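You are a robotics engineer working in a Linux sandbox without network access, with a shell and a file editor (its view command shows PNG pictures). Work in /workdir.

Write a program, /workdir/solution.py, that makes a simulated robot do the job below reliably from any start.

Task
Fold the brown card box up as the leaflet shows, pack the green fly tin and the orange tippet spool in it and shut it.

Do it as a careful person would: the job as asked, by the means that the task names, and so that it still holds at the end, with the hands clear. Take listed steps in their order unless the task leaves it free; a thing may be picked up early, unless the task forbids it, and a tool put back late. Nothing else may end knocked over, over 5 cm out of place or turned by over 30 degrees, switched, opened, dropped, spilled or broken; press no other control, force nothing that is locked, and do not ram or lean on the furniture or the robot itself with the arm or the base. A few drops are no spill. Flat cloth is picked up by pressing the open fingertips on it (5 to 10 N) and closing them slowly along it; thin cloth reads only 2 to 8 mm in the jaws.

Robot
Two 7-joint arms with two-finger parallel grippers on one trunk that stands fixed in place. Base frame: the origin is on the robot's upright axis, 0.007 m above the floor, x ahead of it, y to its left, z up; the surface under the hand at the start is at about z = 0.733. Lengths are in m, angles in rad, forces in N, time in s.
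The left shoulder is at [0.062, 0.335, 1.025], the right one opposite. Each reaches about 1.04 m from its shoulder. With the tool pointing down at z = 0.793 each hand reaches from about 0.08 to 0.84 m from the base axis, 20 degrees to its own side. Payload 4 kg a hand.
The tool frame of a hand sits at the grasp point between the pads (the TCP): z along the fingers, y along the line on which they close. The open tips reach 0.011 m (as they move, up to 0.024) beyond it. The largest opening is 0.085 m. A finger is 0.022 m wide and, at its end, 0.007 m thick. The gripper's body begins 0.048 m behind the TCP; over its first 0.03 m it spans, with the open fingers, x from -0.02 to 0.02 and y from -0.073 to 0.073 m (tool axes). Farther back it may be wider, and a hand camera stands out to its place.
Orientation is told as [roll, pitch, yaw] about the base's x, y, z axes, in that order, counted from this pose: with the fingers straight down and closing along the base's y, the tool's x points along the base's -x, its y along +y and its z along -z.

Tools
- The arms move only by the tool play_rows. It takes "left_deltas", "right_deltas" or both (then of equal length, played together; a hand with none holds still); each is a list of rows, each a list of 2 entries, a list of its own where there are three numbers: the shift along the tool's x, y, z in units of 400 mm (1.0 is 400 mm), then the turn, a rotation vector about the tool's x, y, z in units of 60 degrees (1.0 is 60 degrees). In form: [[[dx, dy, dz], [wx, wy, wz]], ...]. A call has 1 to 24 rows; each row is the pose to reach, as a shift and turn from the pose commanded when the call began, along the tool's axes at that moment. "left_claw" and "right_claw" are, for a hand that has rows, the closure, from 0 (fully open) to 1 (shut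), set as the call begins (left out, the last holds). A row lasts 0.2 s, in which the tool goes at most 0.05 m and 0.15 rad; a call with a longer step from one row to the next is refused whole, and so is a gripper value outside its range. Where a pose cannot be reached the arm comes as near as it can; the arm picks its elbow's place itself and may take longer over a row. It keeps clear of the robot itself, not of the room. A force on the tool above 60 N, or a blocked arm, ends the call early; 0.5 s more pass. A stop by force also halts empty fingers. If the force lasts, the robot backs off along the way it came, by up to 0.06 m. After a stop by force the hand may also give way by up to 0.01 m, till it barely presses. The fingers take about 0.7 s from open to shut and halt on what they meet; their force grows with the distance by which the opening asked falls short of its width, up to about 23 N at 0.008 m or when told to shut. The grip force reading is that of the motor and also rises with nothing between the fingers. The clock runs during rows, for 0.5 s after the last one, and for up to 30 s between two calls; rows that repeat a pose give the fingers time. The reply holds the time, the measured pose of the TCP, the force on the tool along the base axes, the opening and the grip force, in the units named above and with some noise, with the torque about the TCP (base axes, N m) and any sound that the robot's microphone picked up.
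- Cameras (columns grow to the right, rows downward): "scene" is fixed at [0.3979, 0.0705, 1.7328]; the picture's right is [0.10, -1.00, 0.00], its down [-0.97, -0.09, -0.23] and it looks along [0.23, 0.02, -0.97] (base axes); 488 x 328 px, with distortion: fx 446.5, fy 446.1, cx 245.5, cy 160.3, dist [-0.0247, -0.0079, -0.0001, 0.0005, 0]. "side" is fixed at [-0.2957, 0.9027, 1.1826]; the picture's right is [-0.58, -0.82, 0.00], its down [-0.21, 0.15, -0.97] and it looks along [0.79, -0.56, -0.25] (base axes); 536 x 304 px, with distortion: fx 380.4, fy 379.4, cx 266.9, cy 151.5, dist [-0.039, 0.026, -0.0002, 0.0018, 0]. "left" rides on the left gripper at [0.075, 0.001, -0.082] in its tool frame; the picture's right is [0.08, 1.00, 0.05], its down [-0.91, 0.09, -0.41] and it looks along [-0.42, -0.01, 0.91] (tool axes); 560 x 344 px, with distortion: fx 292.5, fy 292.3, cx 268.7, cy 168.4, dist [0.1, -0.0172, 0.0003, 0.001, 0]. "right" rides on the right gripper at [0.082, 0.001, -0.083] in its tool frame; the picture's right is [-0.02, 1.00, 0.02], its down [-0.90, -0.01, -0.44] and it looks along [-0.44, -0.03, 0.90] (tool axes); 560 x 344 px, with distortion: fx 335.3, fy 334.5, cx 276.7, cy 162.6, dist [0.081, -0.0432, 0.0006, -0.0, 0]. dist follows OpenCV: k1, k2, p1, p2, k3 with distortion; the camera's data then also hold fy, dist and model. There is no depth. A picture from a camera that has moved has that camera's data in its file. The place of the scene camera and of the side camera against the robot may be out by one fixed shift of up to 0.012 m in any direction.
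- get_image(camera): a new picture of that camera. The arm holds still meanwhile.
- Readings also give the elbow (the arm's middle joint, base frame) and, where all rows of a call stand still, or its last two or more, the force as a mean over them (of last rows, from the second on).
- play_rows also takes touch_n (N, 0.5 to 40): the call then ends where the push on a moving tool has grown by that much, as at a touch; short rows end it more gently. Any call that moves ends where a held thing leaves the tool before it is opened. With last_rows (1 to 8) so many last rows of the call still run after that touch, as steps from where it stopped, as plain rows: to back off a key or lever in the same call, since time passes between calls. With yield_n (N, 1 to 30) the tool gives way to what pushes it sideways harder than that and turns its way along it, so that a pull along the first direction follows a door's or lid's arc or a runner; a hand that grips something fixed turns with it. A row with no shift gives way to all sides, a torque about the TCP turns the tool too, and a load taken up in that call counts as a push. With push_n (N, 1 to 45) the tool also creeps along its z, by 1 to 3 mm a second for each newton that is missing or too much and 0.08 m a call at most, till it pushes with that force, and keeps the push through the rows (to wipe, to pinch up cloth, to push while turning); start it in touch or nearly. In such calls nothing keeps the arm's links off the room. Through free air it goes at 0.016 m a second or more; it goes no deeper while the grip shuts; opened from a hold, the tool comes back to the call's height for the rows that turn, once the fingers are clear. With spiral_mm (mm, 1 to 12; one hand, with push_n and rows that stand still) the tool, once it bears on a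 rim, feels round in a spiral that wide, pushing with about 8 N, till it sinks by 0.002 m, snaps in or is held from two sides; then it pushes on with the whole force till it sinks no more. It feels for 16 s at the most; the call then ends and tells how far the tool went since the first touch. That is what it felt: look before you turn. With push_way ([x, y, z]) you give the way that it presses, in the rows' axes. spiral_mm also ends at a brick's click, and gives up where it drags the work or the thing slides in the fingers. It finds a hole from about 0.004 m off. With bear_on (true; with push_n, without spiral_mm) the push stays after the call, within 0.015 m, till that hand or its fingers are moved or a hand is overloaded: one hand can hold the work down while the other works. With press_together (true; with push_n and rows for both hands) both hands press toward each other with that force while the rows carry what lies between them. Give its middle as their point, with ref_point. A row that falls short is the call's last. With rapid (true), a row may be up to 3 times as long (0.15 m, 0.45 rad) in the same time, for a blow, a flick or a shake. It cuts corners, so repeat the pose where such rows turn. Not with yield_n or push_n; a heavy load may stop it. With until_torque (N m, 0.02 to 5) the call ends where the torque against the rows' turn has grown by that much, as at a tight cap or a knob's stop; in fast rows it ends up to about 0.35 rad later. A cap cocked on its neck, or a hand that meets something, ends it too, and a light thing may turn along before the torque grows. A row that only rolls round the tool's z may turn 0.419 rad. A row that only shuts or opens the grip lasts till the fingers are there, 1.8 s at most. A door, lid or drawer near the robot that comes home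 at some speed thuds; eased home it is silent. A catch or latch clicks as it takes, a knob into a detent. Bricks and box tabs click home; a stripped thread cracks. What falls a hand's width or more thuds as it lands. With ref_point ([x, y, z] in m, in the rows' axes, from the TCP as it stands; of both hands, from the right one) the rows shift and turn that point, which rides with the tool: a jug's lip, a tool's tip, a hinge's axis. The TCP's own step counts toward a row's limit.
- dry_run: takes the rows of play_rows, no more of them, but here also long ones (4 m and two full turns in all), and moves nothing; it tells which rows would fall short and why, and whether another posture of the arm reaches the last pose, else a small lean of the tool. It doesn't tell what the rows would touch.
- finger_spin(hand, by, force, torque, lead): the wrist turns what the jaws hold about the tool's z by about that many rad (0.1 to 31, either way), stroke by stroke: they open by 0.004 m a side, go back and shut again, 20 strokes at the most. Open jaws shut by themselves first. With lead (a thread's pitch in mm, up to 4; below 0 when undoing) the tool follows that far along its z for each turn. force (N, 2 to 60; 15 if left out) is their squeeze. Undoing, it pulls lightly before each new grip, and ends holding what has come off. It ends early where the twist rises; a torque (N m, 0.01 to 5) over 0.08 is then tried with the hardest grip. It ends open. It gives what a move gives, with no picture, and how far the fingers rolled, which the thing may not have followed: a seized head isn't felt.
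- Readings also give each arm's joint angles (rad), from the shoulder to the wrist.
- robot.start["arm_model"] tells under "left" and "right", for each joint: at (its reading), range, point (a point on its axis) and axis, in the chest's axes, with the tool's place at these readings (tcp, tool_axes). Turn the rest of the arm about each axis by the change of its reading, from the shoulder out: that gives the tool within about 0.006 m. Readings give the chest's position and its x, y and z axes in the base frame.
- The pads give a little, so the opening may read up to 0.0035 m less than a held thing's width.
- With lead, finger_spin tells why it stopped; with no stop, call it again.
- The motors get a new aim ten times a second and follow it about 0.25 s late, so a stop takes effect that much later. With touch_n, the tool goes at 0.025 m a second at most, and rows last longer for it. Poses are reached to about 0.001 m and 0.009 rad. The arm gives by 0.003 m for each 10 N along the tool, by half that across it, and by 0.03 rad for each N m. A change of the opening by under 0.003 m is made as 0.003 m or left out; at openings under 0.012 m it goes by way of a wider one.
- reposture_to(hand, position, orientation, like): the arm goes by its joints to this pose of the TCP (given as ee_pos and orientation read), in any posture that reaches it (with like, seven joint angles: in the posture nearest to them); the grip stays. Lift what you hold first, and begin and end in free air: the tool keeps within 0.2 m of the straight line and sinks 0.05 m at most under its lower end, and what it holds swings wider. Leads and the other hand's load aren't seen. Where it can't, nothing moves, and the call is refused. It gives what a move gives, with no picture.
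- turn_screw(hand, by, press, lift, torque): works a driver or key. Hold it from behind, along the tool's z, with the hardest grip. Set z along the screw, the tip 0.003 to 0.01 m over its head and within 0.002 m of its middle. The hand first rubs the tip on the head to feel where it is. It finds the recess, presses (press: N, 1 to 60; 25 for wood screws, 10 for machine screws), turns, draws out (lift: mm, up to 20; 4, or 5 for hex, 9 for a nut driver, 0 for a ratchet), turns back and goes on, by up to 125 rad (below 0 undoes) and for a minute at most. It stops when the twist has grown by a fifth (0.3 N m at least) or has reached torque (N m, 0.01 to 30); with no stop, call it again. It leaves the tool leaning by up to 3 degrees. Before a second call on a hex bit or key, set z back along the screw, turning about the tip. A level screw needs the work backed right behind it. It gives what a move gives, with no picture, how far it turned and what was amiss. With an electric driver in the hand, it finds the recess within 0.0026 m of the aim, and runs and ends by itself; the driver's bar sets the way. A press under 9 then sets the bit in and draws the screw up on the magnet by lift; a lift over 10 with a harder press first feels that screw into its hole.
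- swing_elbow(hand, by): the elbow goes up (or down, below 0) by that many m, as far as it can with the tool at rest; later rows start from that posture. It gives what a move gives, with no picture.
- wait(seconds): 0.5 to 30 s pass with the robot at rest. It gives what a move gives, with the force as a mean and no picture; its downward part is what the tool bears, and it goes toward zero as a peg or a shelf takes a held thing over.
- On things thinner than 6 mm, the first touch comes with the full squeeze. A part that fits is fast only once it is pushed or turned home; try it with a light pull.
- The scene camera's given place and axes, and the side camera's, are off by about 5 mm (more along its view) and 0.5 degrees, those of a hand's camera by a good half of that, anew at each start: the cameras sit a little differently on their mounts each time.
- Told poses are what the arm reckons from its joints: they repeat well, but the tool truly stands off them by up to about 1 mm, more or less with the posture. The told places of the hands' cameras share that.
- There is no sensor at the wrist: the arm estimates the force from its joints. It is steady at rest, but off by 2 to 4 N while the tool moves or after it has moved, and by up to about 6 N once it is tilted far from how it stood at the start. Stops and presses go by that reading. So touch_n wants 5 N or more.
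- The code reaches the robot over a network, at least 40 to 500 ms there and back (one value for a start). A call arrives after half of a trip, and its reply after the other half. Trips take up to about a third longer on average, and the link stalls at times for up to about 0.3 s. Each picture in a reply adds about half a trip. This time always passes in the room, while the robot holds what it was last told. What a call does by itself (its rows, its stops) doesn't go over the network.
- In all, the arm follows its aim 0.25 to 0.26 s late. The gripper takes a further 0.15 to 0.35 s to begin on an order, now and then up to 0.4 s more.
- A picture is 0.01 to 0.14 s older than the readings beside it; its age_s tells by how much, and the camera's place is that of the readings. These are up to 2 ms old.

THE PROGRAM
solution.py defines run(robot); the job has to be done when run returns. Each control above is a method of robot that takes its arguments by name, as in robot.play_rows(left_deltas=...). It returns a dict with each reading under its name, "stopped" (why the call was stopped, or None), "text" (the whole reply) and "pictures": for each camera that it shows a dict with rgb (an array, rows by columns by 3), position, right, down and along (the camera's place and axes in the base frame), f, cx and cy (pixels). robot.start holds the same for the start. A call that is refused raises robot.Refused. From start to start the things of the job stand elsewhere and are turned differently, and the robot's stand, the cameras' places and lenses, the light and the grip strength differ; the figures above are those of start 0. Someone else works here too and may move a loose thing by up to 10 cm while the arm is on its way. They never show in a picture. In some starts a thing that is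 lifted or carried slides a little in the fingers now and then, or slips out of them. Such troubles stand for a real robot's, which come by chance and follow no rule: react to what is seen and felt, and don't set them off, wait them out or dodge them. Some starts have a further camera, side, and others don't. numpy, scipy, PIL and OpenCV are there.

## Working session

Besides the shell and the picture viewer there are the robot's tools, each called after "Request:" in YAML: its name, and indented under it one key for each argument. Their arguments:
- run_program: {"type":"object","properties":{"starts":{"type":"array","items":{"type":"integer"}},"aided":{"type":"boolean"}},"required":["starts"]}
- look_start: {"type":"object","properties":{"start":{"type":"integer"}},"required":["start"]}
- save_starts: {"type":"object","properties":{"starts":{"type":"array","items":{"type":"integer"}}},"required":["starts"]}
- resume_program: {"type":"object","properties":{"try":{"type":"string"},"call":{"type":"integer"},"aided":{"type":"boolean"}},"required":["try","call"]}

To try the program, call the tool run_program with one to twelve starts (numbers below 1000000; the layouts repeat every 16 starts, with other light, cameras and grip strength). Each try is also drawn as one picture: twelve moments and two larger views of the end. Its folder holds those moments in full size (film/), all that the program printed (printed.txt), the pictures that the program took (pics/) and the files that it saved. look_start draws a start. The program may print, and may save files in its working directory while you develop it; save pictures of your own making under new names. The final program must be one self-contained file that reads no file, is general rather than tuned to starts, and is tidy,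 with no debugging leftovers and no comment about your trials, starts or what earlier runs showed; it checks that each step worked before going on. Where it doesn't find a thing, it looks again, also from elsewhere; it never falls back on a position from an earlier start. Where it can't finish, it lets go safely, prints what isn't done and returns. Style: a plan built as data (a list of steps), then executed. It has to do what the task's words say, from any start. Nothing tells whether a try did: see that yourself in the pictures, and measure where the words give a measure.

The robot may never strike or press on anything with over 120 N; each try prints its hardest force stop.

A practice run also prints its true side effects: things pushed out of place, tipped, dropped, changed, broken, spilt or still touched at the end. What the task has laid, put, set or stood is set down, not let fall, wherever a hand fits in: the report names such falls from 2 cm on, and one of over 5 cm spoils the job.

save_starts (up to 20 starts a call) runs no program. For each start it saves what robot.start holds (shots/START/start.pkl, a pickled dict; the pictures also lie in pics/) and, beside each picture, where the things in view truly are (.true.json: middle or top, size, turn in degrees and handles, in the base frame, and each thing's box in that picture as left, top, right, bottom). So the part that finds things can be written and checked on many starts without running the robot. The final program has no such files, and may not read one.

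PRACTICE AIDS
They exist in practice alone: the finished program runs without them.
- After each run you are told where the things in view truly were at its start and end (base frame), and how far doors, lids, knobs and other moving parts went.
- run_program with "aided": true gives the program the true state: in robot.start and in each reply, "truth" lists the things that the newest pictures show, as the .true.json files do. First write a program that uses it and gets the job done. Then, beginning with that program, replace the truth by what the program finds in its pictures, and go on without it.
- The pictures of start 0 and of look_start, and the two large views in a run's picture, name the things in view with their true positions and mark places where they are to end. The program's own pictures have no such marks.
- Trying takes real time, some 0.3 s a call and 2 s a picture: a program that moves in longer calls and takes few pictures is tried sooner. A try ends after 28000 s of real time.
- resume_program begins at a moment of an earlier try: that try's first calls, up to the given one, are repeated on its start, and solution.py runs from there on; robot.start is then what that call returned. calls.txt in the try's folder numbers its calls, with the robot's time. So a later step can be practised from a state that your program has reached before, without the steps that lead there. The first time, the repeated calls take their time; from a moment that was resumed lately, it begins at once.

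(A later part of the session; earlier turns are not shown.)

```bash
cd /workdir && cat s2/g_job.py
```

```text
# ---------------------------------------------------------------- the job

TABLE_GUESS = 0.74
PRESSED_TIP_HEIGHT = 6.4
HAND_CAMERA_SLACK = vec(2, 2, 2, 0.25, 0.25, 0.25, 1)
CAMERA_SLACK = {"left": HAND_CAMERA_SLACK, "right": HAND_CAMERA_SLACK, "scene": vec(8, 8, 10, 0.6, 0.6, 0.6, 1)}
VIEWPOINTS = {"tray": [(-100, 120, 10), (100, 120, 10)], "ends": [(-100, 120, 10), (190, 120, 10)],
              "lid": [(-100, 120, 10), (240, 120, 10)], "open": [(-100, 120, 10), (130, 205, 10)],
              "shut": [(-110, 130, 35), (110, 130, 35)]}


def on_back(angle, along, off=-CARD / 2):
    """(y, z) of a point so far along the straight back wall and lid at this angle, and so far off their middle."""
    return 64 + along * cos(angle) - off * sin(angle), CARD / 2 + along * sin(angle) + off * cos(angle)


class Job(Hands):
    """What is known of the box and the things, and the ways to look at them and work on them."""

    def __init__(self, robot):
        super().__init__(robot, Frame(vec(0.5, 0, TABLE_GUESS), -90))
        self.robot = robot
        self.fixes = {camera: np.zeros(7) for camera in CAMERA_SLACK}
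        self.angles = dict.fromkeys(PANELS, 0.0)
        self.seen, self.edge, self.obstacles, self.work_place = {}, None, None, None
        self.attempt, self.surveyed, self.held = 0, False, None

    # Looking

    def view(self, camera):
        picture = self.robot.get_image(camera=camera)["pictures"][camera]
        return View(camera, picture, self.fixes[camera], self.arms.balls())

    def adopt(self, box):
        self.frame, self.angles = box.frame, box.angles

    def clear_view(self):
        """Takes both arms out to the sides, high over the table."""
        for hand, side in HANDS.items():
            place = vec(0.45 - 0.06 * self.attempt, side * (0.48 + 0.05 * self.attempt), self.frame.origin[2] + 0.3)
            self.arms.reposture(hand, (place, axes_from(vec(0, -0.1 * side, -1), vec(0, side, 0))))
        return self.view("scene")

    def stand_back(self, viewpoint):
        """Lifts both hands to where their cameras see the box from its two ends."""
        legs = {}
        for end, (y, z, lean) in zip((FRONT, BACK), VIEWPOINTS[viewpoint]):
            here, attitude = self.aimed(end)
            legs[end] = [Leg(vec(*here[:2], max(here[2], z - 20)), attitude, 200), Leg(vec(0, y, z), leaning(end, lean), 240)]
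        self.move(legs, {FRONT: 0, BACK: 0})
        for hand in sorted(self.arms.adrift):
            self.arms.reposture(hand, self.arms.aim[hand])

    def look(self, viewpoint, expected):
        """Finds the box anew, and the angles of the panels that were worked on; if need be from overhead first."""
        box = Box(self.frame, self.angles).folded(expected)
        for lost in (False, True):
            if lost:
                scene = self.clear_view()
                box = fit_box(search_table(box, scene, range(-45, 46, 3)), [scene], {})
                self.frame = box.frame
            self.stand_back(viewpoint)
            views = [self.view(hand) for hand in HANDS]
            for view in views:
                view.keep_to_table(self.edge)
            found = track_box(box, views, list(expected))
            if outline_share(found, views) > 0.85:
                return self.adopt(found)
        raise Hitch("the box is not in sight")

    def folded(self, viewpoint, limits):
        """Whether these panels stand within these angles."""
        self.look(viewpoint, {name: np.mean(span) for name, span in limits.items()})
        return all(low <= self.angles[name] <= high for name, (low, high) in limits.items())

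    def locked(self):
        """Whether the front stands as a double wall whose tabs were heard to click."""
        upright = self.folded("ends", {"front wall": (82, 98), "inner wall": (60, 120), "wall top": (60, 120)})
        if upright:
            self.angles.update(dict.fromkeys(families(["front wall", "near side", "far side"]), 89.0))
        return upright and self.arms.clicks > 0

    def survey(self):
        """Finds the blank, feels the table's height and sets the cameras right against the blank's outline."""
        self.fixes = {camera: np.zeros(7) for camera in CAMERA_SLACK}
        scene = self.clear_view()
        box = fit_box(search_table(Box(self.frame, {}), scene, range(0, 360, 3)), [scene], {})
        if outline_share(box, [scene]) < 0.6:
            raise Hitch("the blank is not in sight")
        middle = box.frame.place((0, 50, 0))
        middle[0] = min(middle[0], 0.56)
        self.frame = Frame(middle, 90 * np.sign(box.frame.axes[1, 1]))

        def views_from(near, apart, height, turn, lean):
            ways = {end: vec(sin(turn), end * cos(turn), 0) for end in (FRONT, BACK)}
            self.move({end: self.over(end, vec(near, end * apart, height), axes_from(-UP - way * tan(lean), way))
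                       for end, way in ways.items()}, {FRONT: 0, BACK: 0})
            return [self.view(hand) for hand in HANDS]

        views = views_from(60, 150, 150, 28, 0) + views_from(0, 180, 150, 5, -12) + views_from(-20, 130, 130, -35, 12)
        box = fit_box(box, views, {}, 10, (40, 30, 20, 12, 8, 5))
        self.frame = Frame(vec(*middle[:2], box.frame.origin[2]), self.frame.heading)
        self.go(BACK, *self.pressing(BACK, self.frame.local(box.frame.place((0, 30, 0)))))
        if self.force(BACK)[2] < 5:
            raise Hitch("the table is not where it was seen")
        height = self.frame.place(self.tip(BACK) - PRESSED_TIP_HEIGHT * UP)[2]
        self.go(BACK, *self.letting_go(BACK))
        box = Box(Frame(vec(*box.frame.origin[:2], height), box.frame.heading), {})
        self.adopt(fit_box(box, views + [scene], CAMERA_SLACK, 0, (16, 12, 8, 6, 5, 4, 4)))
        self.edge = table_edge(scene, height)
        self.seen = {name: find_thing(scene, name, height) for name in THINGS}
        self.obstacles = clutter(scene, Box(self.frame, {}), self.edge, self.sightings())
        self.surveyed = min(outline_share(Box(self.frame, {}), [view]) for view in views + [scene]) > 0.6

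    def blank_found(self):
        return self.surveyed

    def sightings(self):
        return [sighting for sighting in self.seen.values() if sighting]

    # Making room

    def draw_blank(self):
        """Sets aside what is in the way, and slides the blank under both hands to the place for folding."""
        shoulders = {hand: model.points[1] for hand, model in self.arms.model.items()}
        path = work_path(self.frame, self.edge, self.obstacles, self.sightings(), shoulders)
        self.work_place = path[-1]
        for name, sighting in self.seen.items():
            if sighting and in_the_way(sighting, path):
                self.set_aside(name, path)
        self.frame = self.work_place
        tracks = {end: self.drag_track(end, path) for end in (FRONT, BACK)}
        self.move({end: self.pressing(end, track[0], depth=8) for end, track in tracks.items()}, {FRONT: 0, BACK: 0})
        goals = {end: self.tip(end) + track[-1] - track[0] for end, track in tracks.items()}
        self.move({end: [self.shifted(end, spot - track[0], 60) for spot in track] for end, track in tracks.items()})
        self.move({end: [self.shifted(end, (goal - self.tip(end)) * [1.5, 1.5, 0], 30)] for end, goal in goals.items()})

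    def drag_track(self, end, path):
        """The way of a spot far out on this end of the blank that stays over the table and within reach."""
        def flaws(spot):
            places = [frame.place(spot) for frame in path[::6]]
            return sum(self.edge.local(place)[0] > -45
                       or not self.reachable(end, self.frame.local(place) + 50 * UP, leaning(end, 25)) for place in places)

        spot = min(((x, y, 0) for y in {FRONT: (-150, -90, -30), BACK: (215, 150, 90)}[end] for x in (0, 50, -50)), key=flaws)
        return [self.frame.local(frame.place(spot)) for frame in path]

    def blank_placed(self):
        self.look("ends", {})
        ends = [(0, -180, 0), (0, 280, 0)]
        return np.abs(self.work_place.local(self.frame.place(ends)) - ends).max() < 15

    def set_aside(self, name, path):
        """Puts a thing down at the nearest free spot in easy reach that the blank's path leaves alone."""
        end = self.pick(name)
        sighting, shoulder = self.seen[name], self.arms.model[self.hand(end)].points[1]
        others = np.array([*self.obstacles, *(other.middle for other in self.sightings() if other is not sighting)])

        def cost(spot):
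            gaps = [1000 * np.linalg.norm(others - point, axis=1).min() - radius_of(sighting)
                    for point in np.linspace(sighting.middle, spot, 6)]
            excess = vec(50 - gaps[-1], min(gaps[0], 30) - min(gaps), self.edge.local(spot)[0] + 70,
                         5 * (1000 * np.linalg.norm((spot - shoulder)[:2]) - 700))
            return (1000 * np.linalg.norm(spot - sighting.middle) + 10 * np.maximum(excess, 0).sum()
                    + 1000 * in_the_way(sighting._replace(middle=spot), path, 60))

        steps = np.arange(-0.24, 0.25, 0.02)
        spot = min((sighting.middle + vec(x, y, 0) for x in steps for y in steps), key=cost)
        self.carry(end, self.shifted(end, self.frame.local(spot) - self.frame.local(sighting.middle), 120))
        self.set_down(end, name, 0)

    # Folding

    def hook_push(self):
        return min(16 + 3 * self.attempt, 22)

    def fold_side(self, name):
        out = PANELS[name].out
        fold = Fold(PANELS[name].hinge + vec(0, 12, 0), out, 55.3, leaning(BACK, 20, 5.2 * out[0]), 72)
        self.hold(FRONT, vec(0, -15, 0) - 45 * out)
        self.lift_edge(BACK, fold, self.angles[name], 65, self.hook_push())
        self.crease(BACK, fold._replace(opening=30), 145 + 3 * self.attempt, 7 + 8 * self.attempt)

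    def fold_ear(self, name):
        """Sweeps the ear round with one finger, then pinches it against its side while the crease sets."""
        end, side = int(PANELS[name].out[1]), PANELS[PANELS[name].parent].out[0]
        gap = 23 - 4 * self.attempt

        def leg(inward, outward, opening, height=23, sideways=0):
            """Places the inner finger's pad so far in from the side and out from the ear's crease."""
            tip = vec(side * (91.5 - inward + opening / 2), end * (71.6 + outward), height)
            return Leg(tip, leaning(end, 12, side * sideways), 70 if height < 50 else 150)

        self.go(end, Leg(vec(side * 60, end * 130, 100), leaning(end, 12), 240), opening=52)
        self.hold(-end, (0, -end * 25))
        sweep = [leg(u, v, 52) for u, v in [(-14, 43), (6, 42), (19, 36), (27, 26), (32, 10), (34, -12), (36, -35)]]
        self.go(end, *self.over(end, *leg(-36, 44, 52, sideways=-4)[:2], 85), *sweep[:2])
        self.go(end, *sweep[2:4])
        self.go(end, *sweep[4:])
        self.go(end, leg(gap - 2.5, -35, gap), opening=gap)
        self.arms.wait(6)
        self.go(end, *[leg(gap - 2.5, -35, gap)] * 2, leg(34, -33, 38), leg(32, -10, 38), leg(26, 10, 38),
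                leg(22, 14, 38, 85), opening=38)

    def raise_front(self):
        """Lifts the inner wall's edge, grips that wall and carries the front wall up by it."""
        def leg(y, z, lean, ahead=0, speed=60):
            return midway(FRONT, y, z, lean, speed, ahead, lengthwise)

        def carried(wall, lean):
            return leg(-64 - 58.6 * cos(wall) - 24 * sin(lean), 1.5 + 58.6 * sin(wall) + 24 * cos(lean), lean, 0, 50)

        self.go(FRONT, leg(-160, 110, 4, 0, 200), opening=60)
        self.hold(BACK, (0, -5))
        self.hook(FRONT, Fold(vec(0, -122, 0), vec(0, -1, 0), 56.5, lengthwise(FRONT, 5), 60), 0, 50, self.hook_push() - 2)
        self.go(FRONT, leg(-186, self.aimed(FRONT)[0][2], 4, -30))
        self.follow(BACK)
        self.go(FRONT, leg(-192, 30, 40, -30, 100), leg(-186, 7, 40, -30), leg(-166, 7, 40, -30))
        self.go(FRONT, *[leg(-158, 16, 40, -13)] * 4, opening=26)
        self.go(FRONT, carried(4, 42))
        self.grip_card(FRONT)
        for wall, lean in [(20, 32), (40, 22), (60, 12), (85, 4)]:
            self.go(FRONT, carried(wall, lean))
        self.arms.wait(4)
        self.go(FRONT, carried(58, 10))
        self.grip(FRONT, 46)
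        self.go(FRONT, leg(-112, 125, 10, 0, 150))

    def grip_card(self, end):
        self.grip(end, 0)
        if not 1.2 < self.width(end) < 9:
            raise Hitch("the card is not between the fingers")

    def roll_inner_wall(self):
        """Rolls the inner wall over the ears, draws its foot to the slots and pins it there."""
        def leg(y, z, lean, ahead=-11, speed=50):
            tip, attitude, _ = midway(FRONT, y, z, lean, speed, ahead)
            return Leg(tip - vec(30, 0, 0), attitude, speed)

        self.go(FRONT, leg(-190, 120, 25, 11, 240))
        self.hold(BACK, (5, 52))
        self.go(FRONT, leg(-180, 60, 30, 11, 150), leg(-145, 60, 30, 11, 100))
        for place in [(-105, 74, 30), (-80, 84, 30), (-56, 82, 28), (-36, 74, 22)]:
            self.go(FRONT, leg(*place, 11))
        for place in [(-49, 65, 20), (-49, 57, 18), (-49, 49, 15), (-48, 42, 10), (-44, 34, 3), (-43, 25, 0)]:
            self.go(FRONT, leg(*place))
        self.bear({BACK: vec(np.nan, np.nan, 40)}, 1)
        self.follow(BACK)
        for place in [(-38, 12, -2), (-35, 5, -2), (-44, 5, -2)]:
            self.go(FRONT, leg(*place))
        for place in [(-52, 6, -3), (-58, 7, -5), (-64, 8, -8), (-69, 9, -8)]:
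            self.move({FRONT: [leg(*place)] * 2, BACK: [self.shifted(BACK, vec(0, 2, 0), 20)]})
        self.bear({FRONT: vec(np.nan, 15, np.nan)}, 2)
        self.go(FRONT, self.shifted(FRONT, -22 * UP, 25))
        self.bear({FRONT: vec(np.nan, 6, 28), BACK: vec(np.nan, 0, 10)}, 2)

    def lock_inner_wall(self):
        """One hand keeps the tabs over their slots while the other presses the wall's top till they click."""
        if self.angles["front wall"] < 80:
            self.roll_inner_wall()
            self.go(BACK, *self.letting_go(BACK))
        else:
            self.hold(FRONT, (-30, -25), 5)
        above = Leg(vec(60, -60, 72), axes_from(vec(-0.26, -0.13, -1), vec(-1, 2, 0)), 80)
        self.go(BACK, Leg(vec(30, 45, 85), leaning(BACK, 20, 10), 150), Leg(vec(75, 10, 85), above.attitude, 150), above)
        self.go(BACK, self.shifted(BACK, -24 * UP, 15))
        for force in (32, 42, 50):
            if force == 32 or self.arms.clicks < 2:
                self.bear({BACK: vec(np.nan, np.nan, force)}, 2)
                self.arms.wait(1.5)
        self.go(BACK, above, Leg(vec(75, 10, 85), above.attitude, 150), midway(BACK, 80, 100, 15, 200))

    def fold_wing(self, name):
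        out = PANELS[name].out
        fold = Fold(PANELS[name].hinge + vec(0, 198, 0), out, 46, leaning(BACK, 22), 0)
        self.go(BACK, Leg(vec(140 * out[0], 240, 90), fold.attitude, 240))
        self.hold(FRONT, (-25 * out[0], 170), 15)
        self.hook(BACK, fold, 0, 60, self.hook_push())
        self.crease(BACK, fold, 165 + 4 * self.attempt, 7 + 8 * self.attempt)

    def fold_flap(self):
        """Folds the flap only a little past square, so that it keeps the spring that holds the lid shut."""
        fold = Fold(PANELS["flap"].hinge, PANELS["flap"].out, 46.2, leaning(BACK, 0), 0)
        self.go(BACK, Leg(vec(0, 290, 100), leaning(BACK, 0), 240))
        self.hold(FRONT, (0, 145), 15)
        self.hook(BACK, fold, 0, 60, self.hook_push())
        self.crease(BACK, fold._replace(attitude=leaning(BACK, 3)), 103, 0.5)

    def raise_back(self):
        """Lifts the lid by a wing, gets under it and pushes the back wall upright."""
        slant = self.angles["near wing"] - 92

        def at_wing(angle, off=20, speed=80):
            tip = vec(87 - off * tan(slant), *on_back(angle, 124 + 0.6 * (off - 20), off))
            return Leg(tip, leaning(BACK, 33 - 1.1 * angle, -slant), speed)

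        self.hold(FRONT, (-40, 0))
        if self.angles["back wall"] < 14:
            self.go(BACK, *self.over(BACK, *at_wing(0, 60)[:2]), at_wing(0), opening=26)
            self.grip_card(BACK)
            self.go(BACK, *[at_wing(angle) for angle in (10, 20, 30, 40, 50)])
            self.arms.wait(3)
            self.go(BACK, *[at_wing(angle) for angle in (40, 30, 21)])
            self.grip(BACK, 26)
            self.go(BACK, at_wing(20, 70, 150), midway(BACK, 285, 150, 30, 200))
        self.go(BACK, *self.over(BACK, *midway(BACK, 285, 30, 35)[:2], 140), midway(BACK, 221, 15, 35, 120), opening=0)
        push = [(12, 157, 35), (22, 157, 35), (35, 157, 35), (48, 157, 35), (60, 157, 35), (72, 157, 32),
                (84, 157, 30), (87, 145, 30), (91, 90, 30)]
        legs = [midway(BACK, *on_back(angle, along), lean, 70) for angle, along, lean in push]
        self.go(BACK, *legs)
        self.arms.wait(4)
        self.go(BACK, *[leg._replace(speed=130) for leg in legs[:1:-1]], midway(BACK, 265, 90, 25, 200))

    # Packing

    def reachable(self, end, tip, attitude):
        model, pose = self.arms.model[self.hand(end)], self.pose(end, tip, attitude)
        joints, miss = model.inverse(pose, model.posture(pose))
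        return miss < 0.001 and model.margin(joints) > 0.3

    def grasp_attitude(self, end, name):
        """Square to the thing's sides and as upright as the arm's reach allows."""
        sighting = self.seen[name]
        way = vec(0, end, 0) if THINGS[name].round else sighting.way @ self.frame.axes
        ways = sorted([way, -way], key=lambda way: -end * way[1]) + [vec(-1, 0, 0)] * THINGS[name].round
        for lean in (0, -10, 10, -20) + (20,) * (end == FRONT):
            for way in ways:
                attitude = axes_from(-UP - way * tan(lean), way)
                if all(self.reachable(end, self.frame.local(sighting.middle) + z * UP, attitude) for z in (0, 60)):
                    return attitude
        raise Hitch(f"the {name} is out of reach")

    def pick(self, name):
        """Takes a thing with the hand on its side, after a close look, and lifts it a little."""
        level = self.frame.origin[2]
        sighting = self.seen[name] = self.seen[name] or find_thing(self.clear_view(), name, level)
        if not sighting:
            raise Hitch(f"the {name} is not in sight")
        end = BACK if self.frame.local(sighting.middle)[1] > 50 else FRONT
        travel = 200 if self.angles["back wall"] > 10 else 110
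        self.go(-end, *self.over(-end, vec(0, 50 - end * 230, travel), leaning(-end, 10), travel))
        for _ in range(4):
            attitude = self.grasp_attitude(end, name)
            self.go(end, *self.over(end, self.frame.local(sighting.middle) + 60 * UP, attitude, travel), opening=85)
            before, travel = sighting, 0
            sighting = self.seen[name] = find_thing(self.view(self.hand(end)), name, level)
            if not sighting:
                raise Hitch(f"the {name} is not where it was")
            if np.linalg.norm(sighting.middle - before.middle) < 0.006:
                break
        attitude, middle = self.grasp_attitude(end, name), self.frame.local(sighting.middle)
        tip = middle + UP * (2 - corner(attitude, -UP)[2]) - attitude[:, 2] * (tip_reach(sighting.width) - tip_reach(85))
        self.go(end, Leg(tip + 20 * UP, attitude, 80))
        self.go(end, Leg(tip, attitude, 25), touch_n=10)
        self.grip(end, 0)
        if abs(self.width(end) - sighting.width) > 9:
            raise Hitch(f"the {name} is not in the fingers")
        self.arms.opening[self.hand(end)], self.held = self.width(end), (end, name)
        self.carry(end, self.shifted(end, 10 * UP, 40))
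        return end

    def carry(self, end, *legs):
        self.go(end, *legs)
        if self.width(end) < self.arms.opening[self.hand(end)] - 8:
            raise Hitch("the thing has slipped out of the fingers")

    def set_down(self, end, name, level):
        tip, attitude = self.aimed(end)
        low = vec(*tip[:2], level + 1.5 - corner(attitude, -UP)[2])
        self.carry(end, Leg(low + 8 * UP, attitude, 70), Leg(low, attitude, 20))
        self.grip(end, self.width(end) + 9)
        self.held = None
        self.seen[name] = self.seen[name]._replace(middle=self.frame.place(vec(*tip[:2], 0)))
        self.go(end, self.shifted(end, 25 * UP, 50), self.shifted(end, 85 * UP, 150))

    def pack(self, name, across):
        """Sets a thing down on the floor, so far from the box's middle plane."""
        end = self.pick(name)
        (x, y, _), attitude = self.aimed(end)
        level = leaning(end, -np.degrees(np.arcsin(attitude[2, 0])))
        if end == BACK:
            way = [Leg(vec(-175, along, 120), leaning(BACK, 15, 12), 130) for along in (max(y - 80, 240), 50)]
        else:
            way = [Leg(vec(0.85 * x, 0.85 * y, 85), attitude, 130)]
        self.carry(end, Leg(vec(x, y, 30), attitude, 80), *way, Leg(vec(across, 5, 85), level, 130))
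        self.set_down(end, name, CARD)

    def nudge_tin(self):
        """Pushes the tin toward the far side, to leave room for the spool and the fingers."""
        x, y, _ = self.frame.local(self.seen["tin"].middle)
        upright = leaning(FRONT, 0)
        start, stop = vec(x + self.seen["tin"].width / 2 + 24, y, 7), vec(-9, y, 7)
        self.go(FRONT, *self.over(FRONT, start, upright), opening=0)
        self.go(FRONT, Leg(stop, upright, 25), Leg(stop, upright, 25), Leg(stop + vec(8, 0, 0), upright, 40))

    def lies_inside(self, name, low, high):
        self.look("open", {})
        self.go(FRONT, Leg(vec(0, 10, 110), leaning(FRONT, 0), 200), opening=85)
        self.seen[name] = find_thing(self.view(self.hand(FRONT)), name, self.frame.origin[2] + CARD / 1000)
        if not self.seen[name]:
            return False
        x, y, _ = self.frame.local(self.seen[name].middle)
        return low <= x <= high and abs(y - 3) < 25

    # Shutting

    def shut(self):
        """One hand tips the lid over and spans its back edge; the other tucks the flap in and presses it home."""
        def pushing(y, z, speed):
            return midway(BACK, y, z, 32, speed, 50, lengthwise)

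        def spanning(y, z, lean):
            return midway(BACK, y, z, lean, 40, -42.5, lengthwise)

        wall = self.angles["back wall"]
        behind = on_back(wall - 8, 157)
        self.move({FRONT: self.over(FRONT, *midway(FRONT, -76, 53, 33)[:2]) + [midway(FRONT, -65, 53, 33, 30)],
                   BACK: [pushing(260, 200, 200), pushing(260, behind[1], 200), pushing(*behind, 120)]},
                  {FRONT: 0, BACK: 85})
        self.go(BACK, *[pushing(*on_back(angle, 155), 90) for angle in np.linspace(wall, 84, 4)])
        for angle in (0, 20, 40, 55):
            along = 90 - angle / 4
            self.go(BACK, pushing(62 - along * sin(angle) + 1.5 * cos(angle),
                                  56.7 + along * cos(angle) + 1.5 * sin(angle), 60))
        self.go(BACK, spanning(74, 52, 32), spanning(66, 51, 32))
        self.go(FRONT, midway(FRONT, -100, 55, 33, 100), midway(FRONT, -105, 120, 20, 120),
                midway(FRONT, -74, 109, 15, 100))
        tuck = [((-68, 99), (66, 51, 32)), ((-60, 92), (65, 51, 32)), ((-52, 86), (64, 50, 32)),
                ((-44, 81), (63, 49, 32)), ((-44, 73), (63, 46, 31)), ((-46, 66), (63, 44, 28)),
                ((-53, 66), (63, 43, 24)), ((-60, 66), (64, 43, 21))]
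        for front, back in tuck:
            self.move({FRONT: [midway(FRONT, *front, 15, 30)], BACK: [spanning(*back)]})
        self.go(FRONT, midway(FRONT, -66, 68, 15), midway(FRONT, -66, 95, 15, 100), midway(FRONT, -35, 95, 25, 100))
        self.go(FRONT, midway(FRONT, -32, 68, 25, 25))
        self.arms.wait(8)
        self.go(BACK, spanning(75, 50, 24), spanning(190, 130, 25)._replace(speed=150))

    def let_go(self):
        """Puts down what a hand holds, frees the card and takes the load off both hands."""
        if self.held:
            end, name = self.held
            self.held = None
            try:
                self.go(end, self.shifted(end, -self.tip(end)[2] * UP, 25), touch_n=8)
            except Hitch:
                pass
            self.grip(end, min(self.width(end) + 12, 85))
            self.seen[name] = None
        for end in (FRONT, BACK):
            if self.width(end) > 1.2 > self.arms.opening[self.hand(end)]:
                self.grip(end, min(self.width(end) + 22, 85))
        self.move({end: self.letting_go(end) for end in (FRONT, BACK)})
```

```bash
cd /workdir && cat s2/a_geom.py s2/b_arms.py s2/f_hands.py s2/h_plan.py
```

```text
"""Folds the card mailer box, packs the fly tin and the tippet spool in it and shuts it.

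Poses of the base frame are in metres. Places on the box are in millimetres of the box's own frame,
angles in degrees. The hand at the box's front end is called FRONT, the one at its lid end BACK.
"""
from collections import namedtuple
from itertools import product

import cv2
import numpy as np
from scipy.spatial.transform import Rotation

# ---------------------------------------------------------------- geometry

UP = np.array([0.0, 0.0, 1.0])
FINGERS_DOWN = np.diag([-1.0, 1.0, -1.0])
HANDS = {"left": 1, "right": -1}
FRONT, BACK = -1, 1


def vec(*values):
    return np.array(values, float)


def unit(v):
    return v / np.linalg.norm(v, axis=-1, keepdims=True)


def cos(degrees):
    return np.cos(np.radians(degrees))


def sin(degrees):
    return np.sin(np.radians(degrees))


def tan(degrees):
    return np.tan(np.radians(degrees))


def rotation(vector):
    return cv2.Rodrigues(np.asarray(vector, float))[0]


def rotation_vector(matrix):
    return Rotation.from_matrix(matrix).as_rotvec()


def axes_from(z, x):
    """Right-handed axes with the given z and with x as near as can be to the given one."""
    z = unit(z)
    x = unit(x - z * (x @ z))
    return np.column_stack([x, np.cross(z, x), z])


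class Frame:
    """A frame on the table in mm, with y along the heading and x to the side where the robot is."""

    def __init__(self, origin, heading):
        self.origin, self.heading = np.array(origin, float), heading
        y = vec(cos(heading), sin(heading), 0)
        x = np.cross(y, UP)
        self.axes = np.column_stack([x if x[0] < 0 else -x, y, UP])

    def place(self, points):
        return self.origin + np.asarray(points, float) @ self.axes.T / 1000

    def local(self, points):
        return (points - self.origin) @ self.axes * 1000

    def moved(self, shift, turn=0.0):
        return Frame(self.place(shift), self.heading + turn)


# ---------------------------------------------------------------- the arms

class ArmModel:
    """Forward and inverse kinematics of one arm in the base frame."""

    def __init__(self, start, hand):
        model = start["arm_model"][hand]
        chest, axes = np.array(start["chest position"]), np.array(start["chest axes"])
        self.at = np.array(model["at"])
        self.low, self.high = np.array(model["range"]).T
        self.points = chest + np.array(model["point"]) @ axes
        self.axes = np.array([unit(a) for a in model["axis"]]) @ axes
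        self.tcp = chest + np.array(model["tcp"]) @ axes
        self.tool = (np.array(model["tool_axes"]) @ axes).T

    def forward(self, joints):
        """Tool position and axes, and the joints' points and axes."""
        turn, shift, points, axes = np.eye(3), np.zeros(3), [], []
        for point, axis, angle in zip(self.points, self.axes, joints - self.at):
            points.append(turn @ point + shift)
            axes.append(turn @ axis)
            turn = turn @ rotation(axis * angle)
            shift = points[-1] - turn @ point
        return turn @ self.tcp + shift, turn @ self.tool, np.array(points), np.array(axes)

    def inverse(self, pose, seed, upright=0.0):
        """Joints near the seed for a pose, and the miss; `upright` draws the elbow over the arm."""
        joints = np.array(seed, float)
        for _ in range(60):
            position, tool, points, axes = self.forward(joints)
            error = np.r_[pose[0] - position, 0.3 * rotation_vector(pose[1] @ tool.T)]
            jacobian = np.vstack([np.cross(axes, position - points).T, 0.3 * axes.T])
            inverse = jacobian.T @ np.linalg.inv(jacobian @ jacobian.T + 1e-4 * np.eye(6))
            wish = -upright * joints * [0, 0, 1, 0, 0, 0, 0]
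            step = inverse @ (error - jacobian @ wish) + wish
            joints = np.clip(joints + step / max(1.0, np.abs(step).max() / 0.4), self.low, self.high)
            if np.abs(step).max() < 1e-3:
                break
        return joints, np.linalg.norm(error)

    def margin(self, joints):
        return min((joints - self.low).min(), (self.high - joints).min())

    def posture(self, pose):
        """The elbow-up joints for a pose."""
        seeds = [vec(0, 0.7, 0, 1.4, 0, 1.0, roll) for roll in (0.0, -2.0, 2.0)]
        found = [self.inverse(pose, seed, upright=1.0) for seed in seeds]
        return min(found, key=lambda f: 100 * f[1] - self.margin(f[0]))[0]


class Hitch(Exception):
    """A step did not go as planned."""


def tip_reach(opening):
    """How far the fingertips reach beyond the TCP at this opening (mm)."""
    return np.sqrt(57.5 ** 2 - (opening / 2 - 5.7) ** 2) - 33.0


def hand_balls(opening):
    """Rows of (centre, radius) in mm of the tool frame that cover a hand."""
    tip, half = tip_reach(opening), opening / 2
    finger = [(x, half + 6, tip - back, 9) for x in (-6, 6) for back in range(6, 45, 8)]
    finger += [(0, half + 16, tip - 45, 16), (0, 0.3 * half + 38, -52, 24), (0, 15, -60, 24)]
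    body = [(0, 0, -100, 48), (0, 0, -150, 52), (75, 0, -100, 35)]
    return np.array(body + [(x, side * y, z, radius) for x, y, z, radius in finger for side in (-1, 1)])


def between(a, b, step, turn=0.14):
    """Evenly spaced poses from a (left out) to b."""
    swing = rotation_vector(a[1].T @ b[1])
    count = int(np.ceil(max(1, np.linalg.norm(b[0] - a[0]) / step, np.linalg.norm(swing) / turn)))
    return [(a[0] + (b[0] - a[0]) * k / count, a[1] @ rotation(swing * k / count))
            for k in range(1, count + 1)]


class Arms:
    """Moves the hands through absolute poses of the base frame and keeps the latest readings."""

    def __init__(self, robot):
        self.robot = robot
        self.reading = robot.start
        self.model = {hand: ArmModel(robot.start, hand) for hand in ("left", "right")}
        self.aim = {hand: self.pose(hand) for hand in self.model}
        self.opening = {hand: self.width(hand) for hand in self.model}
        self.clicks, self.adrift = 0, set()

    def pose(self, hand):
        turn = Rotation.from_euler("xyz", self.reading[hand + "_orientation"]).as_matrix()
        return np.array(self.reading[hand + "_ee_pos"]), turn @ FINGERS_DOWN

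    def joints(self, hand):
        return np.array(self.reading[hand + "_joint angles"])

    def width(self, hand):
        return 1000 * self.reading[hand + "_gripper_width"]

    def force(self, hand):
        return np.array(self.reading.get(hand + "_mean force", self.reading[hand + "_contact_force"]))

    def balls(self):
        """Rows of (centre, radius) that cover both arms and hands."""
        balls = []
        for hand, model in self.model.items():
            position, tool = self.pose(hand)
            balls += [vec(*(position + tool @ ball[:3]), ball[3]) for ball in hand_balls(self.width(hand)) / 1000]
            joints = [*model.forward(self.joints(hand))[2][[1, 3, 5]], position - 0.2 * tool[:, 2]]
            balls += [vec(*point, 0.065) for a, b in zip(joints, joints[1:]) for point in np.linspace(a, b, 9)]
        return np.array(balls)

    def take(self, reply):
        self.reading = reply
        self.clicks += reply["text"].count("click")

    def play(self, rows, openings, **options):
        """Plays the rows of one or both hands so that they end together."""
        count = max(map(len, rows.values()))
        rows = {hand: [poses[((k + 1) * len(poses) - 1) // count] for k in range(count)]
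                for hand, poses in rows.items()}
        for first in range(0, count, 24):
            call = dict(options)
            for hand, poses in rows.items():
                origin, axes = self.aim[hand]
                call[hand + "_deltas"] = [
                    [(axes.T @ (position - origin) / 0.4).tolist(),
                     (rotation_vector(axes.T @ tool) / (np.pi / 3)).tolist()]
                    for position, tool in poses[first:first + 24]]
                if first == 0 and hand in openings:
                    call[hand + "_claw"] = float(np.clip(1 - openings[hand] / 85, 0, 1))
            self.take(self.robot.play_rows(**call))
            for hand, poses in rows.items():
                self.aim[hand] = poses[first:first + 24][-1]
            short = [hand for hand in rows if hand + " hand out of reach" in self.reading["text"]]
            if self.reading["stopped"] or short:
                self.adrift |= set(self.model if self.reading["stopped"] else short)
                self.aim.update({hand: self.pose(hand) for hand in (self.model if self.reading["stopped"] else short)})
                raise Hitch(self.reading["stopped"] or "out of reach")

    def wait(self, seconds):
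        self.take(self.robot.wait(seconds=seconds))

    def reposture(self, hand, pose):
        """Goes to the pose by the joints, into the elbow-up posture."""
        orientation = Rotation.from_matrix(pose[1] @ FINGERS_DOWN).as_euler("xyz")
        self.take(self.robot.reposture_to(hand=hand, position=pose[0].tolist(), orientation=orientation.tolist(),
                                          like=self.model[hand].posture(pose).tolist()))
        self.aim[hand] = self.pose(hand) if self.reading["stopped"] else pose
        self.adrift.discard(hand)


# ---------------------------------------------------------------- the hands, in the box's frame

Leg = namedtuple("Leg", "tip attitude speed")
Fold = namedtuple("Fold", "hinge out length attitude opening")


def leaning(end, lean, sideways=0.0):
    """A hand that closes across the box, its body and camera toward its own end."""
    return axes_from(vec(-tan(sideways), -end * tan(lean), -1), vec(0, end, 0))


def lengthwise(end, lean):
    """A hand that closes along the box, leaning toward its own end, its camera away from the robot."""
    return axes_from(leaning(end, lean)[:, 2], vec(-1, 0, 0))


def corner(attitude, way):
    """From the middle of the shut fingertips to their outermost corner or edge along `way`."""
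    x, y = attitude[:, 0], attitude[:, 1]
    return 11 * x * np.sign(round(x @ way, 3)) + 7.5 * y * np.sign(round(y @ way, 3))


def low_corner(attitude, out, opening):
    """From the middle of the fingertips to the low corner that pushes against `out`; a pad's, if open."""
    if not opening:
        return corner(attitude, -UP - 0.05 * out)
    x, y = attitude[:, 0], attitude[:, 1]
    return 11 * x * np.sign(round(-x[2], 3)) + opening / 2 * y * np.sign(y @ out)


def midway(end, y, z, lean, speed=60, ahead=11, attitude=leaning):
    """A leg in the box's middle plane for the point `ahead` of the fingertips' middle, seen from their end."""
    return Leg(vec(0, y + end * ahead * cos(lean), z - ahead * sin(lean)), attitude(end, lean), speed)


class Hands:
    """Moves the middles of the fingertips along legs that are given in a frame on the table."""

    def __init__(self, robot, frame):
        self.arms, self.frame = Arms(robot), frame
        self.held_at = None

    def hand(self, end):
        return hands_for(self.frame)[end]

    def pose(self, end, tip, attitude):
        tool = axes_from(self.frame.axes @ attitude[:, 2], self.frame.axes @ attitude[:, 0])
        return self.frame.place(tip) - tool[:, 2] * tip_reach(self.arms.opening[self.hand(end)]) / 1000, tool

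    def stance(self, end, position, tool):
        reach = tip_reach(self.arms.opening[self.hand(end)]) / 1000
        local = self.frame.axes.T @ tool
        return self.frame.local(position + tool[:, 2] * reach), axes_from(local[:, 2], local[:, 0])

    def tip(self, end):
        return self.stance(end, *self.arms.pose(self.hand(end)))[0]

    def aimed(self, end):
        return self.stance(end, *self.arms.aim[self.hand(end)])

    def force(self, end):
        return self.frame.axes.T @ self.arms.force(self.hand(end))

    def width(self, end):
        return self.arms.width(self.hand(end))

    def shifted(self, end, shift, speed):
        tip, attitude = self.aimed(end)
        return Leg(tip + shift, attitude, speed)

    def over(self, end, tip, attitude, height=90):
        """Legs up, across and down to a place."""
        here, now = self.aimed(end)
        up = [Leg(vec(*here[:2], height), now, 200)] if here[2] < height - 5 else []
        return up + [Leg(vec(*tip[:2], max(height, tip[2])), attitude, 240), Leg(tip, attitude, 160)]

    def move(self, legs, openings=None, **options):
        """Moves one or both hands along their legs, at the legs' speeds in mm/s."""
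        openings = {self.hand(end): opening for end, opening in (openings or {}).items()}
        self.arms.opening.update(openings)
        rows = {}
        for end in legs:
            poses = [self.arms.aim[self.hand(end)]]
            for tip, attitude, speed in legs[end]:
                poses += between(poses[-1], self.pose(end, tip, attitude), min(0.048, speed * 0.0002))
            rows[self.hand(end)] = poses[1:]
        self.arms.play(rows, openings, **options)

    def go(self, end, *legs, opening=None, **options):
        self.move({end: legs}, None if opening is None else {end: opening}, **options)

    def grip(self, end, opening):
        hand = self.hand(end)
        self.arms.opening[hand] = opening
        self.arms.play({hand: [self.arms.aim[hand]]}, {hand: opening})

    def bear(self, wanted, tries=3):
        """Shifts the hands' aims until they feel these forces (NaN: any)."""
        for _ in range(tries):
            excess = {end: np.nan_to_num(self.force(end) - force) for end, force in wanted.items()}
            if max(np.abs(force).max() for force in excess.values()) < 2.0:
                return
            self.move({end: [self.shifted(end, np.clip(force * [0.65, 0.75, 0.5], -9, 9), 25)] * 2
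                       for end, force in excess.items()})

    def pressing(self, end, spot, lean=25, depth=11):
        """Legs that press shut fingers on card that lies flat."""
        attitude = leaning(end, lean)
        tip = vec(*spot[:2], CARD) - corner(attitude, -UP)
        return self.over(end, tip + 8 * UP, attitude) + [Leg(tip - depth * UP, attitude, 30)]

    def hold(self, end, spot, lean=25):
        """Holds the box down at this spot."""
        self.go(end, *self.pressing(end, spot, lean), opening=0)
        if self.force(end)[2] < 6 or self.tip(end)[2] > 12:
            raise Hitch("the holding fingers are not on flat card")
        self.held_at = self.tip(end)
        self.bear({end: vec(np.nan, np.nan, 32)}, 1)

    def follow(self, end):
        """Shifts the frame by as much as the card has slid with the holding fingers."""
        self.frame = self.frame.moved((self.tip(end) - self.held_at) * [1, 1, 0])

    def letting_go(self, end):
        """Legs that take the load off a pressing hand without dragging the card."""
        return [Leg(self.tip(end) + lift * UP, self.aimed(end)[1], 60) for lift in (1, 10)]

    def hook(self, end, fold, start, stop, push):
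        """Presses a fingertip on a panel's cut edge and carries that round the crease by friction."""
        hinge, out, length, attitude, opening = fold
        edge = (hinge + out * length * cos(start) + UP * max(length * sin(start) - 12, 0)
                - low_corner(attitude, out, opening))
        if start:
            self.go(end, *self.over(end, edge + 12 * out, attitude, 0), opening=opening)
        else:
            self.go(end, *self.over(end, edge - 12 * out + 12 * UP, attitude, 75),
                    Leg(edge - 12 * out - 1.5 * UP, attitude, 25), opening=opening)
            edge[2] = min(self.tip(end)[2] - CARD - 0.2 + 0.5 * out[0], edge[2])
            self.go(end, Leg(edge - 12 * out + 7 * UP, attitude, 60), Leg(edge + 6 * out + 7 * UP, attitude, 60),
                    Leg(edge + 6 * out, attitude, 20))
        self.go(end, Leg(edge - 7 * out, attitude, 25))
        unstrained = Leg(*self.aimed(-end), 10)
        self.bear({end: np.where(out == 0, np.nan, push * out), -end: np.where(out == 0, np.nan, -0.7 * push * out)})
        base = self.aimed(end)[0] - length * (out * cos(start) + UP * sin(start))
        arc = [Leg(base + length * (out * cos(a) + UP * sin(a)), attitude, 40) for a in np.arange(start + 5, stop + 1, 5)]
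        self.go(end, *arc[:4])
        self.go(end, *arc[4:8] or arc[-1:])
        self.move({end: arc[8:] or [self.shifted(end, 8 * out, 40)], -end: [unstrained]})
        self.follow(-end)

    def lift_edge(self, end, fold, start, stop, push):
        """Raises a panel; a flat one is first lifted a little and let go, to get the finger well under its edge."""
        if start < 8:
            self.hook(end, fold, 0, 40, push)
            self.go(end, self.shifted(end, 26 * fold.out - 22 * UP, 60))
            start = 15
        self.hook(end, fold, min(start, stop - 10), stop, push)

    def crease(self, end, fold, angle, dwell):
        """Pushes a raised panel on to this angle and keeps it there while the crease sets."""
        hinge, out, length, attitude, opening = fold
        contact = low_corner(attitude, out, opening) if opening else corner(attitude, -out - 0.05 * UP)
        radius, half = length - 14, CARD / 2
        arc = [Leg(hinge + out * (radius * cos(a) + half * sin(a)) + UP * (half + radius * sin(a) - half * cos(a))
                   - contact, attitude, 70) for a in np.linspace(85, angle, 8)]
        if opening:
            self.grip(end, opening)
        self.go(end, *arc)
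        push = UP * cos(angle) - out * sin(angle)
        for _ in range(2):
            self.follow(-end)
            lag = (arc[-1].tip - self.tip(end)) @ push
            self.go(end, self.shifted(end, push * np.clip(1.6 * lag, -10, 10), 40))
        self.arms.wait(dwell)
        self.go(end, *[leg._replace(speed=130) for leg in arc[::-2]],
                Leg(hinge + out * 25 + UP * (length + 14) - contact, attitude, 130))


# ---------------------------------------------------------------- the plan

Step = namedtuple("Step", "goal action check")
EARS = [name for end in ("front", "back") for name in PANELS if name.endswith(end + " ear")]
PLAN = [
    Step("blank found", (Job.survey,), (Job.blank_found,)),
    Step("blank laid ready", (Job.draw_blank,), (Job.blank_placed,)),
    *[Step(name + " up", (Job.fold_side, name), (Job.folded, "tray", {name: (72, 100)}))
      for name in ("near side", "far side")],
    *[Step(name + " in", (Job.fold_ear, name), (Job.folded, "tray", {name: (66, 110)})) for name in EARS],
    Step("front wall up", (Job.raise_front,),
         (Job.folded, "tray", {"front wall": (22, 68), "inner wall": (-25, 55), "wall top": (-35, 45)})),
    Step("inner wall locked", (Job.lock_inner_wall,), (Job.locked,)),
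    *[Step(name + " up", (Job.fold_wing, name), (Job.folded, "lid", {name: (88, 106)}))
      for name in ("far wing", "near wing")],
    Step("flap up", (Job.fold_flap,), (Job.folded, "lid", {"flap": (35, 80)})),
    Step("back wall up", (Job.raise_back,), (Job.folded, "open", {"back wall": (25, 65), "lid": (-20, 20)})),
    Step("tin packed", (Job.pack, "tin", -26), (Job.lies_inside, "tin", -60, 10)),
    Step("tin moved up", (Job.nudge_tin,), (Job.lies_inside, "tin", -60, -40)),
    Step("spool packed", (Job.pack, "spool", 27), (Job.lies_inside, "spool", 0, 55)),
    Step("lid shut", (Job.shut,), (Job.folded, "shut", {"back wall": (81, 96), "lid": (85, 99), "flap": (70, 106)})),
]
TRIES = 3


def carry_out(job, step):
    """Tries a step until its check says that it worked."""
    def attempt(method, *arguments):
        try:
            return method(job, *arguments)
        except (Hitch, job.robot.Refused) as trouble:
            print(f"{step.goal}: {trouble}")
            return None

    for job.attempt in range(TRIES):
        attempt(*step.action)
        attempt(Job.let_go)
        if attempt(*step.check):
            return True
    return False
```

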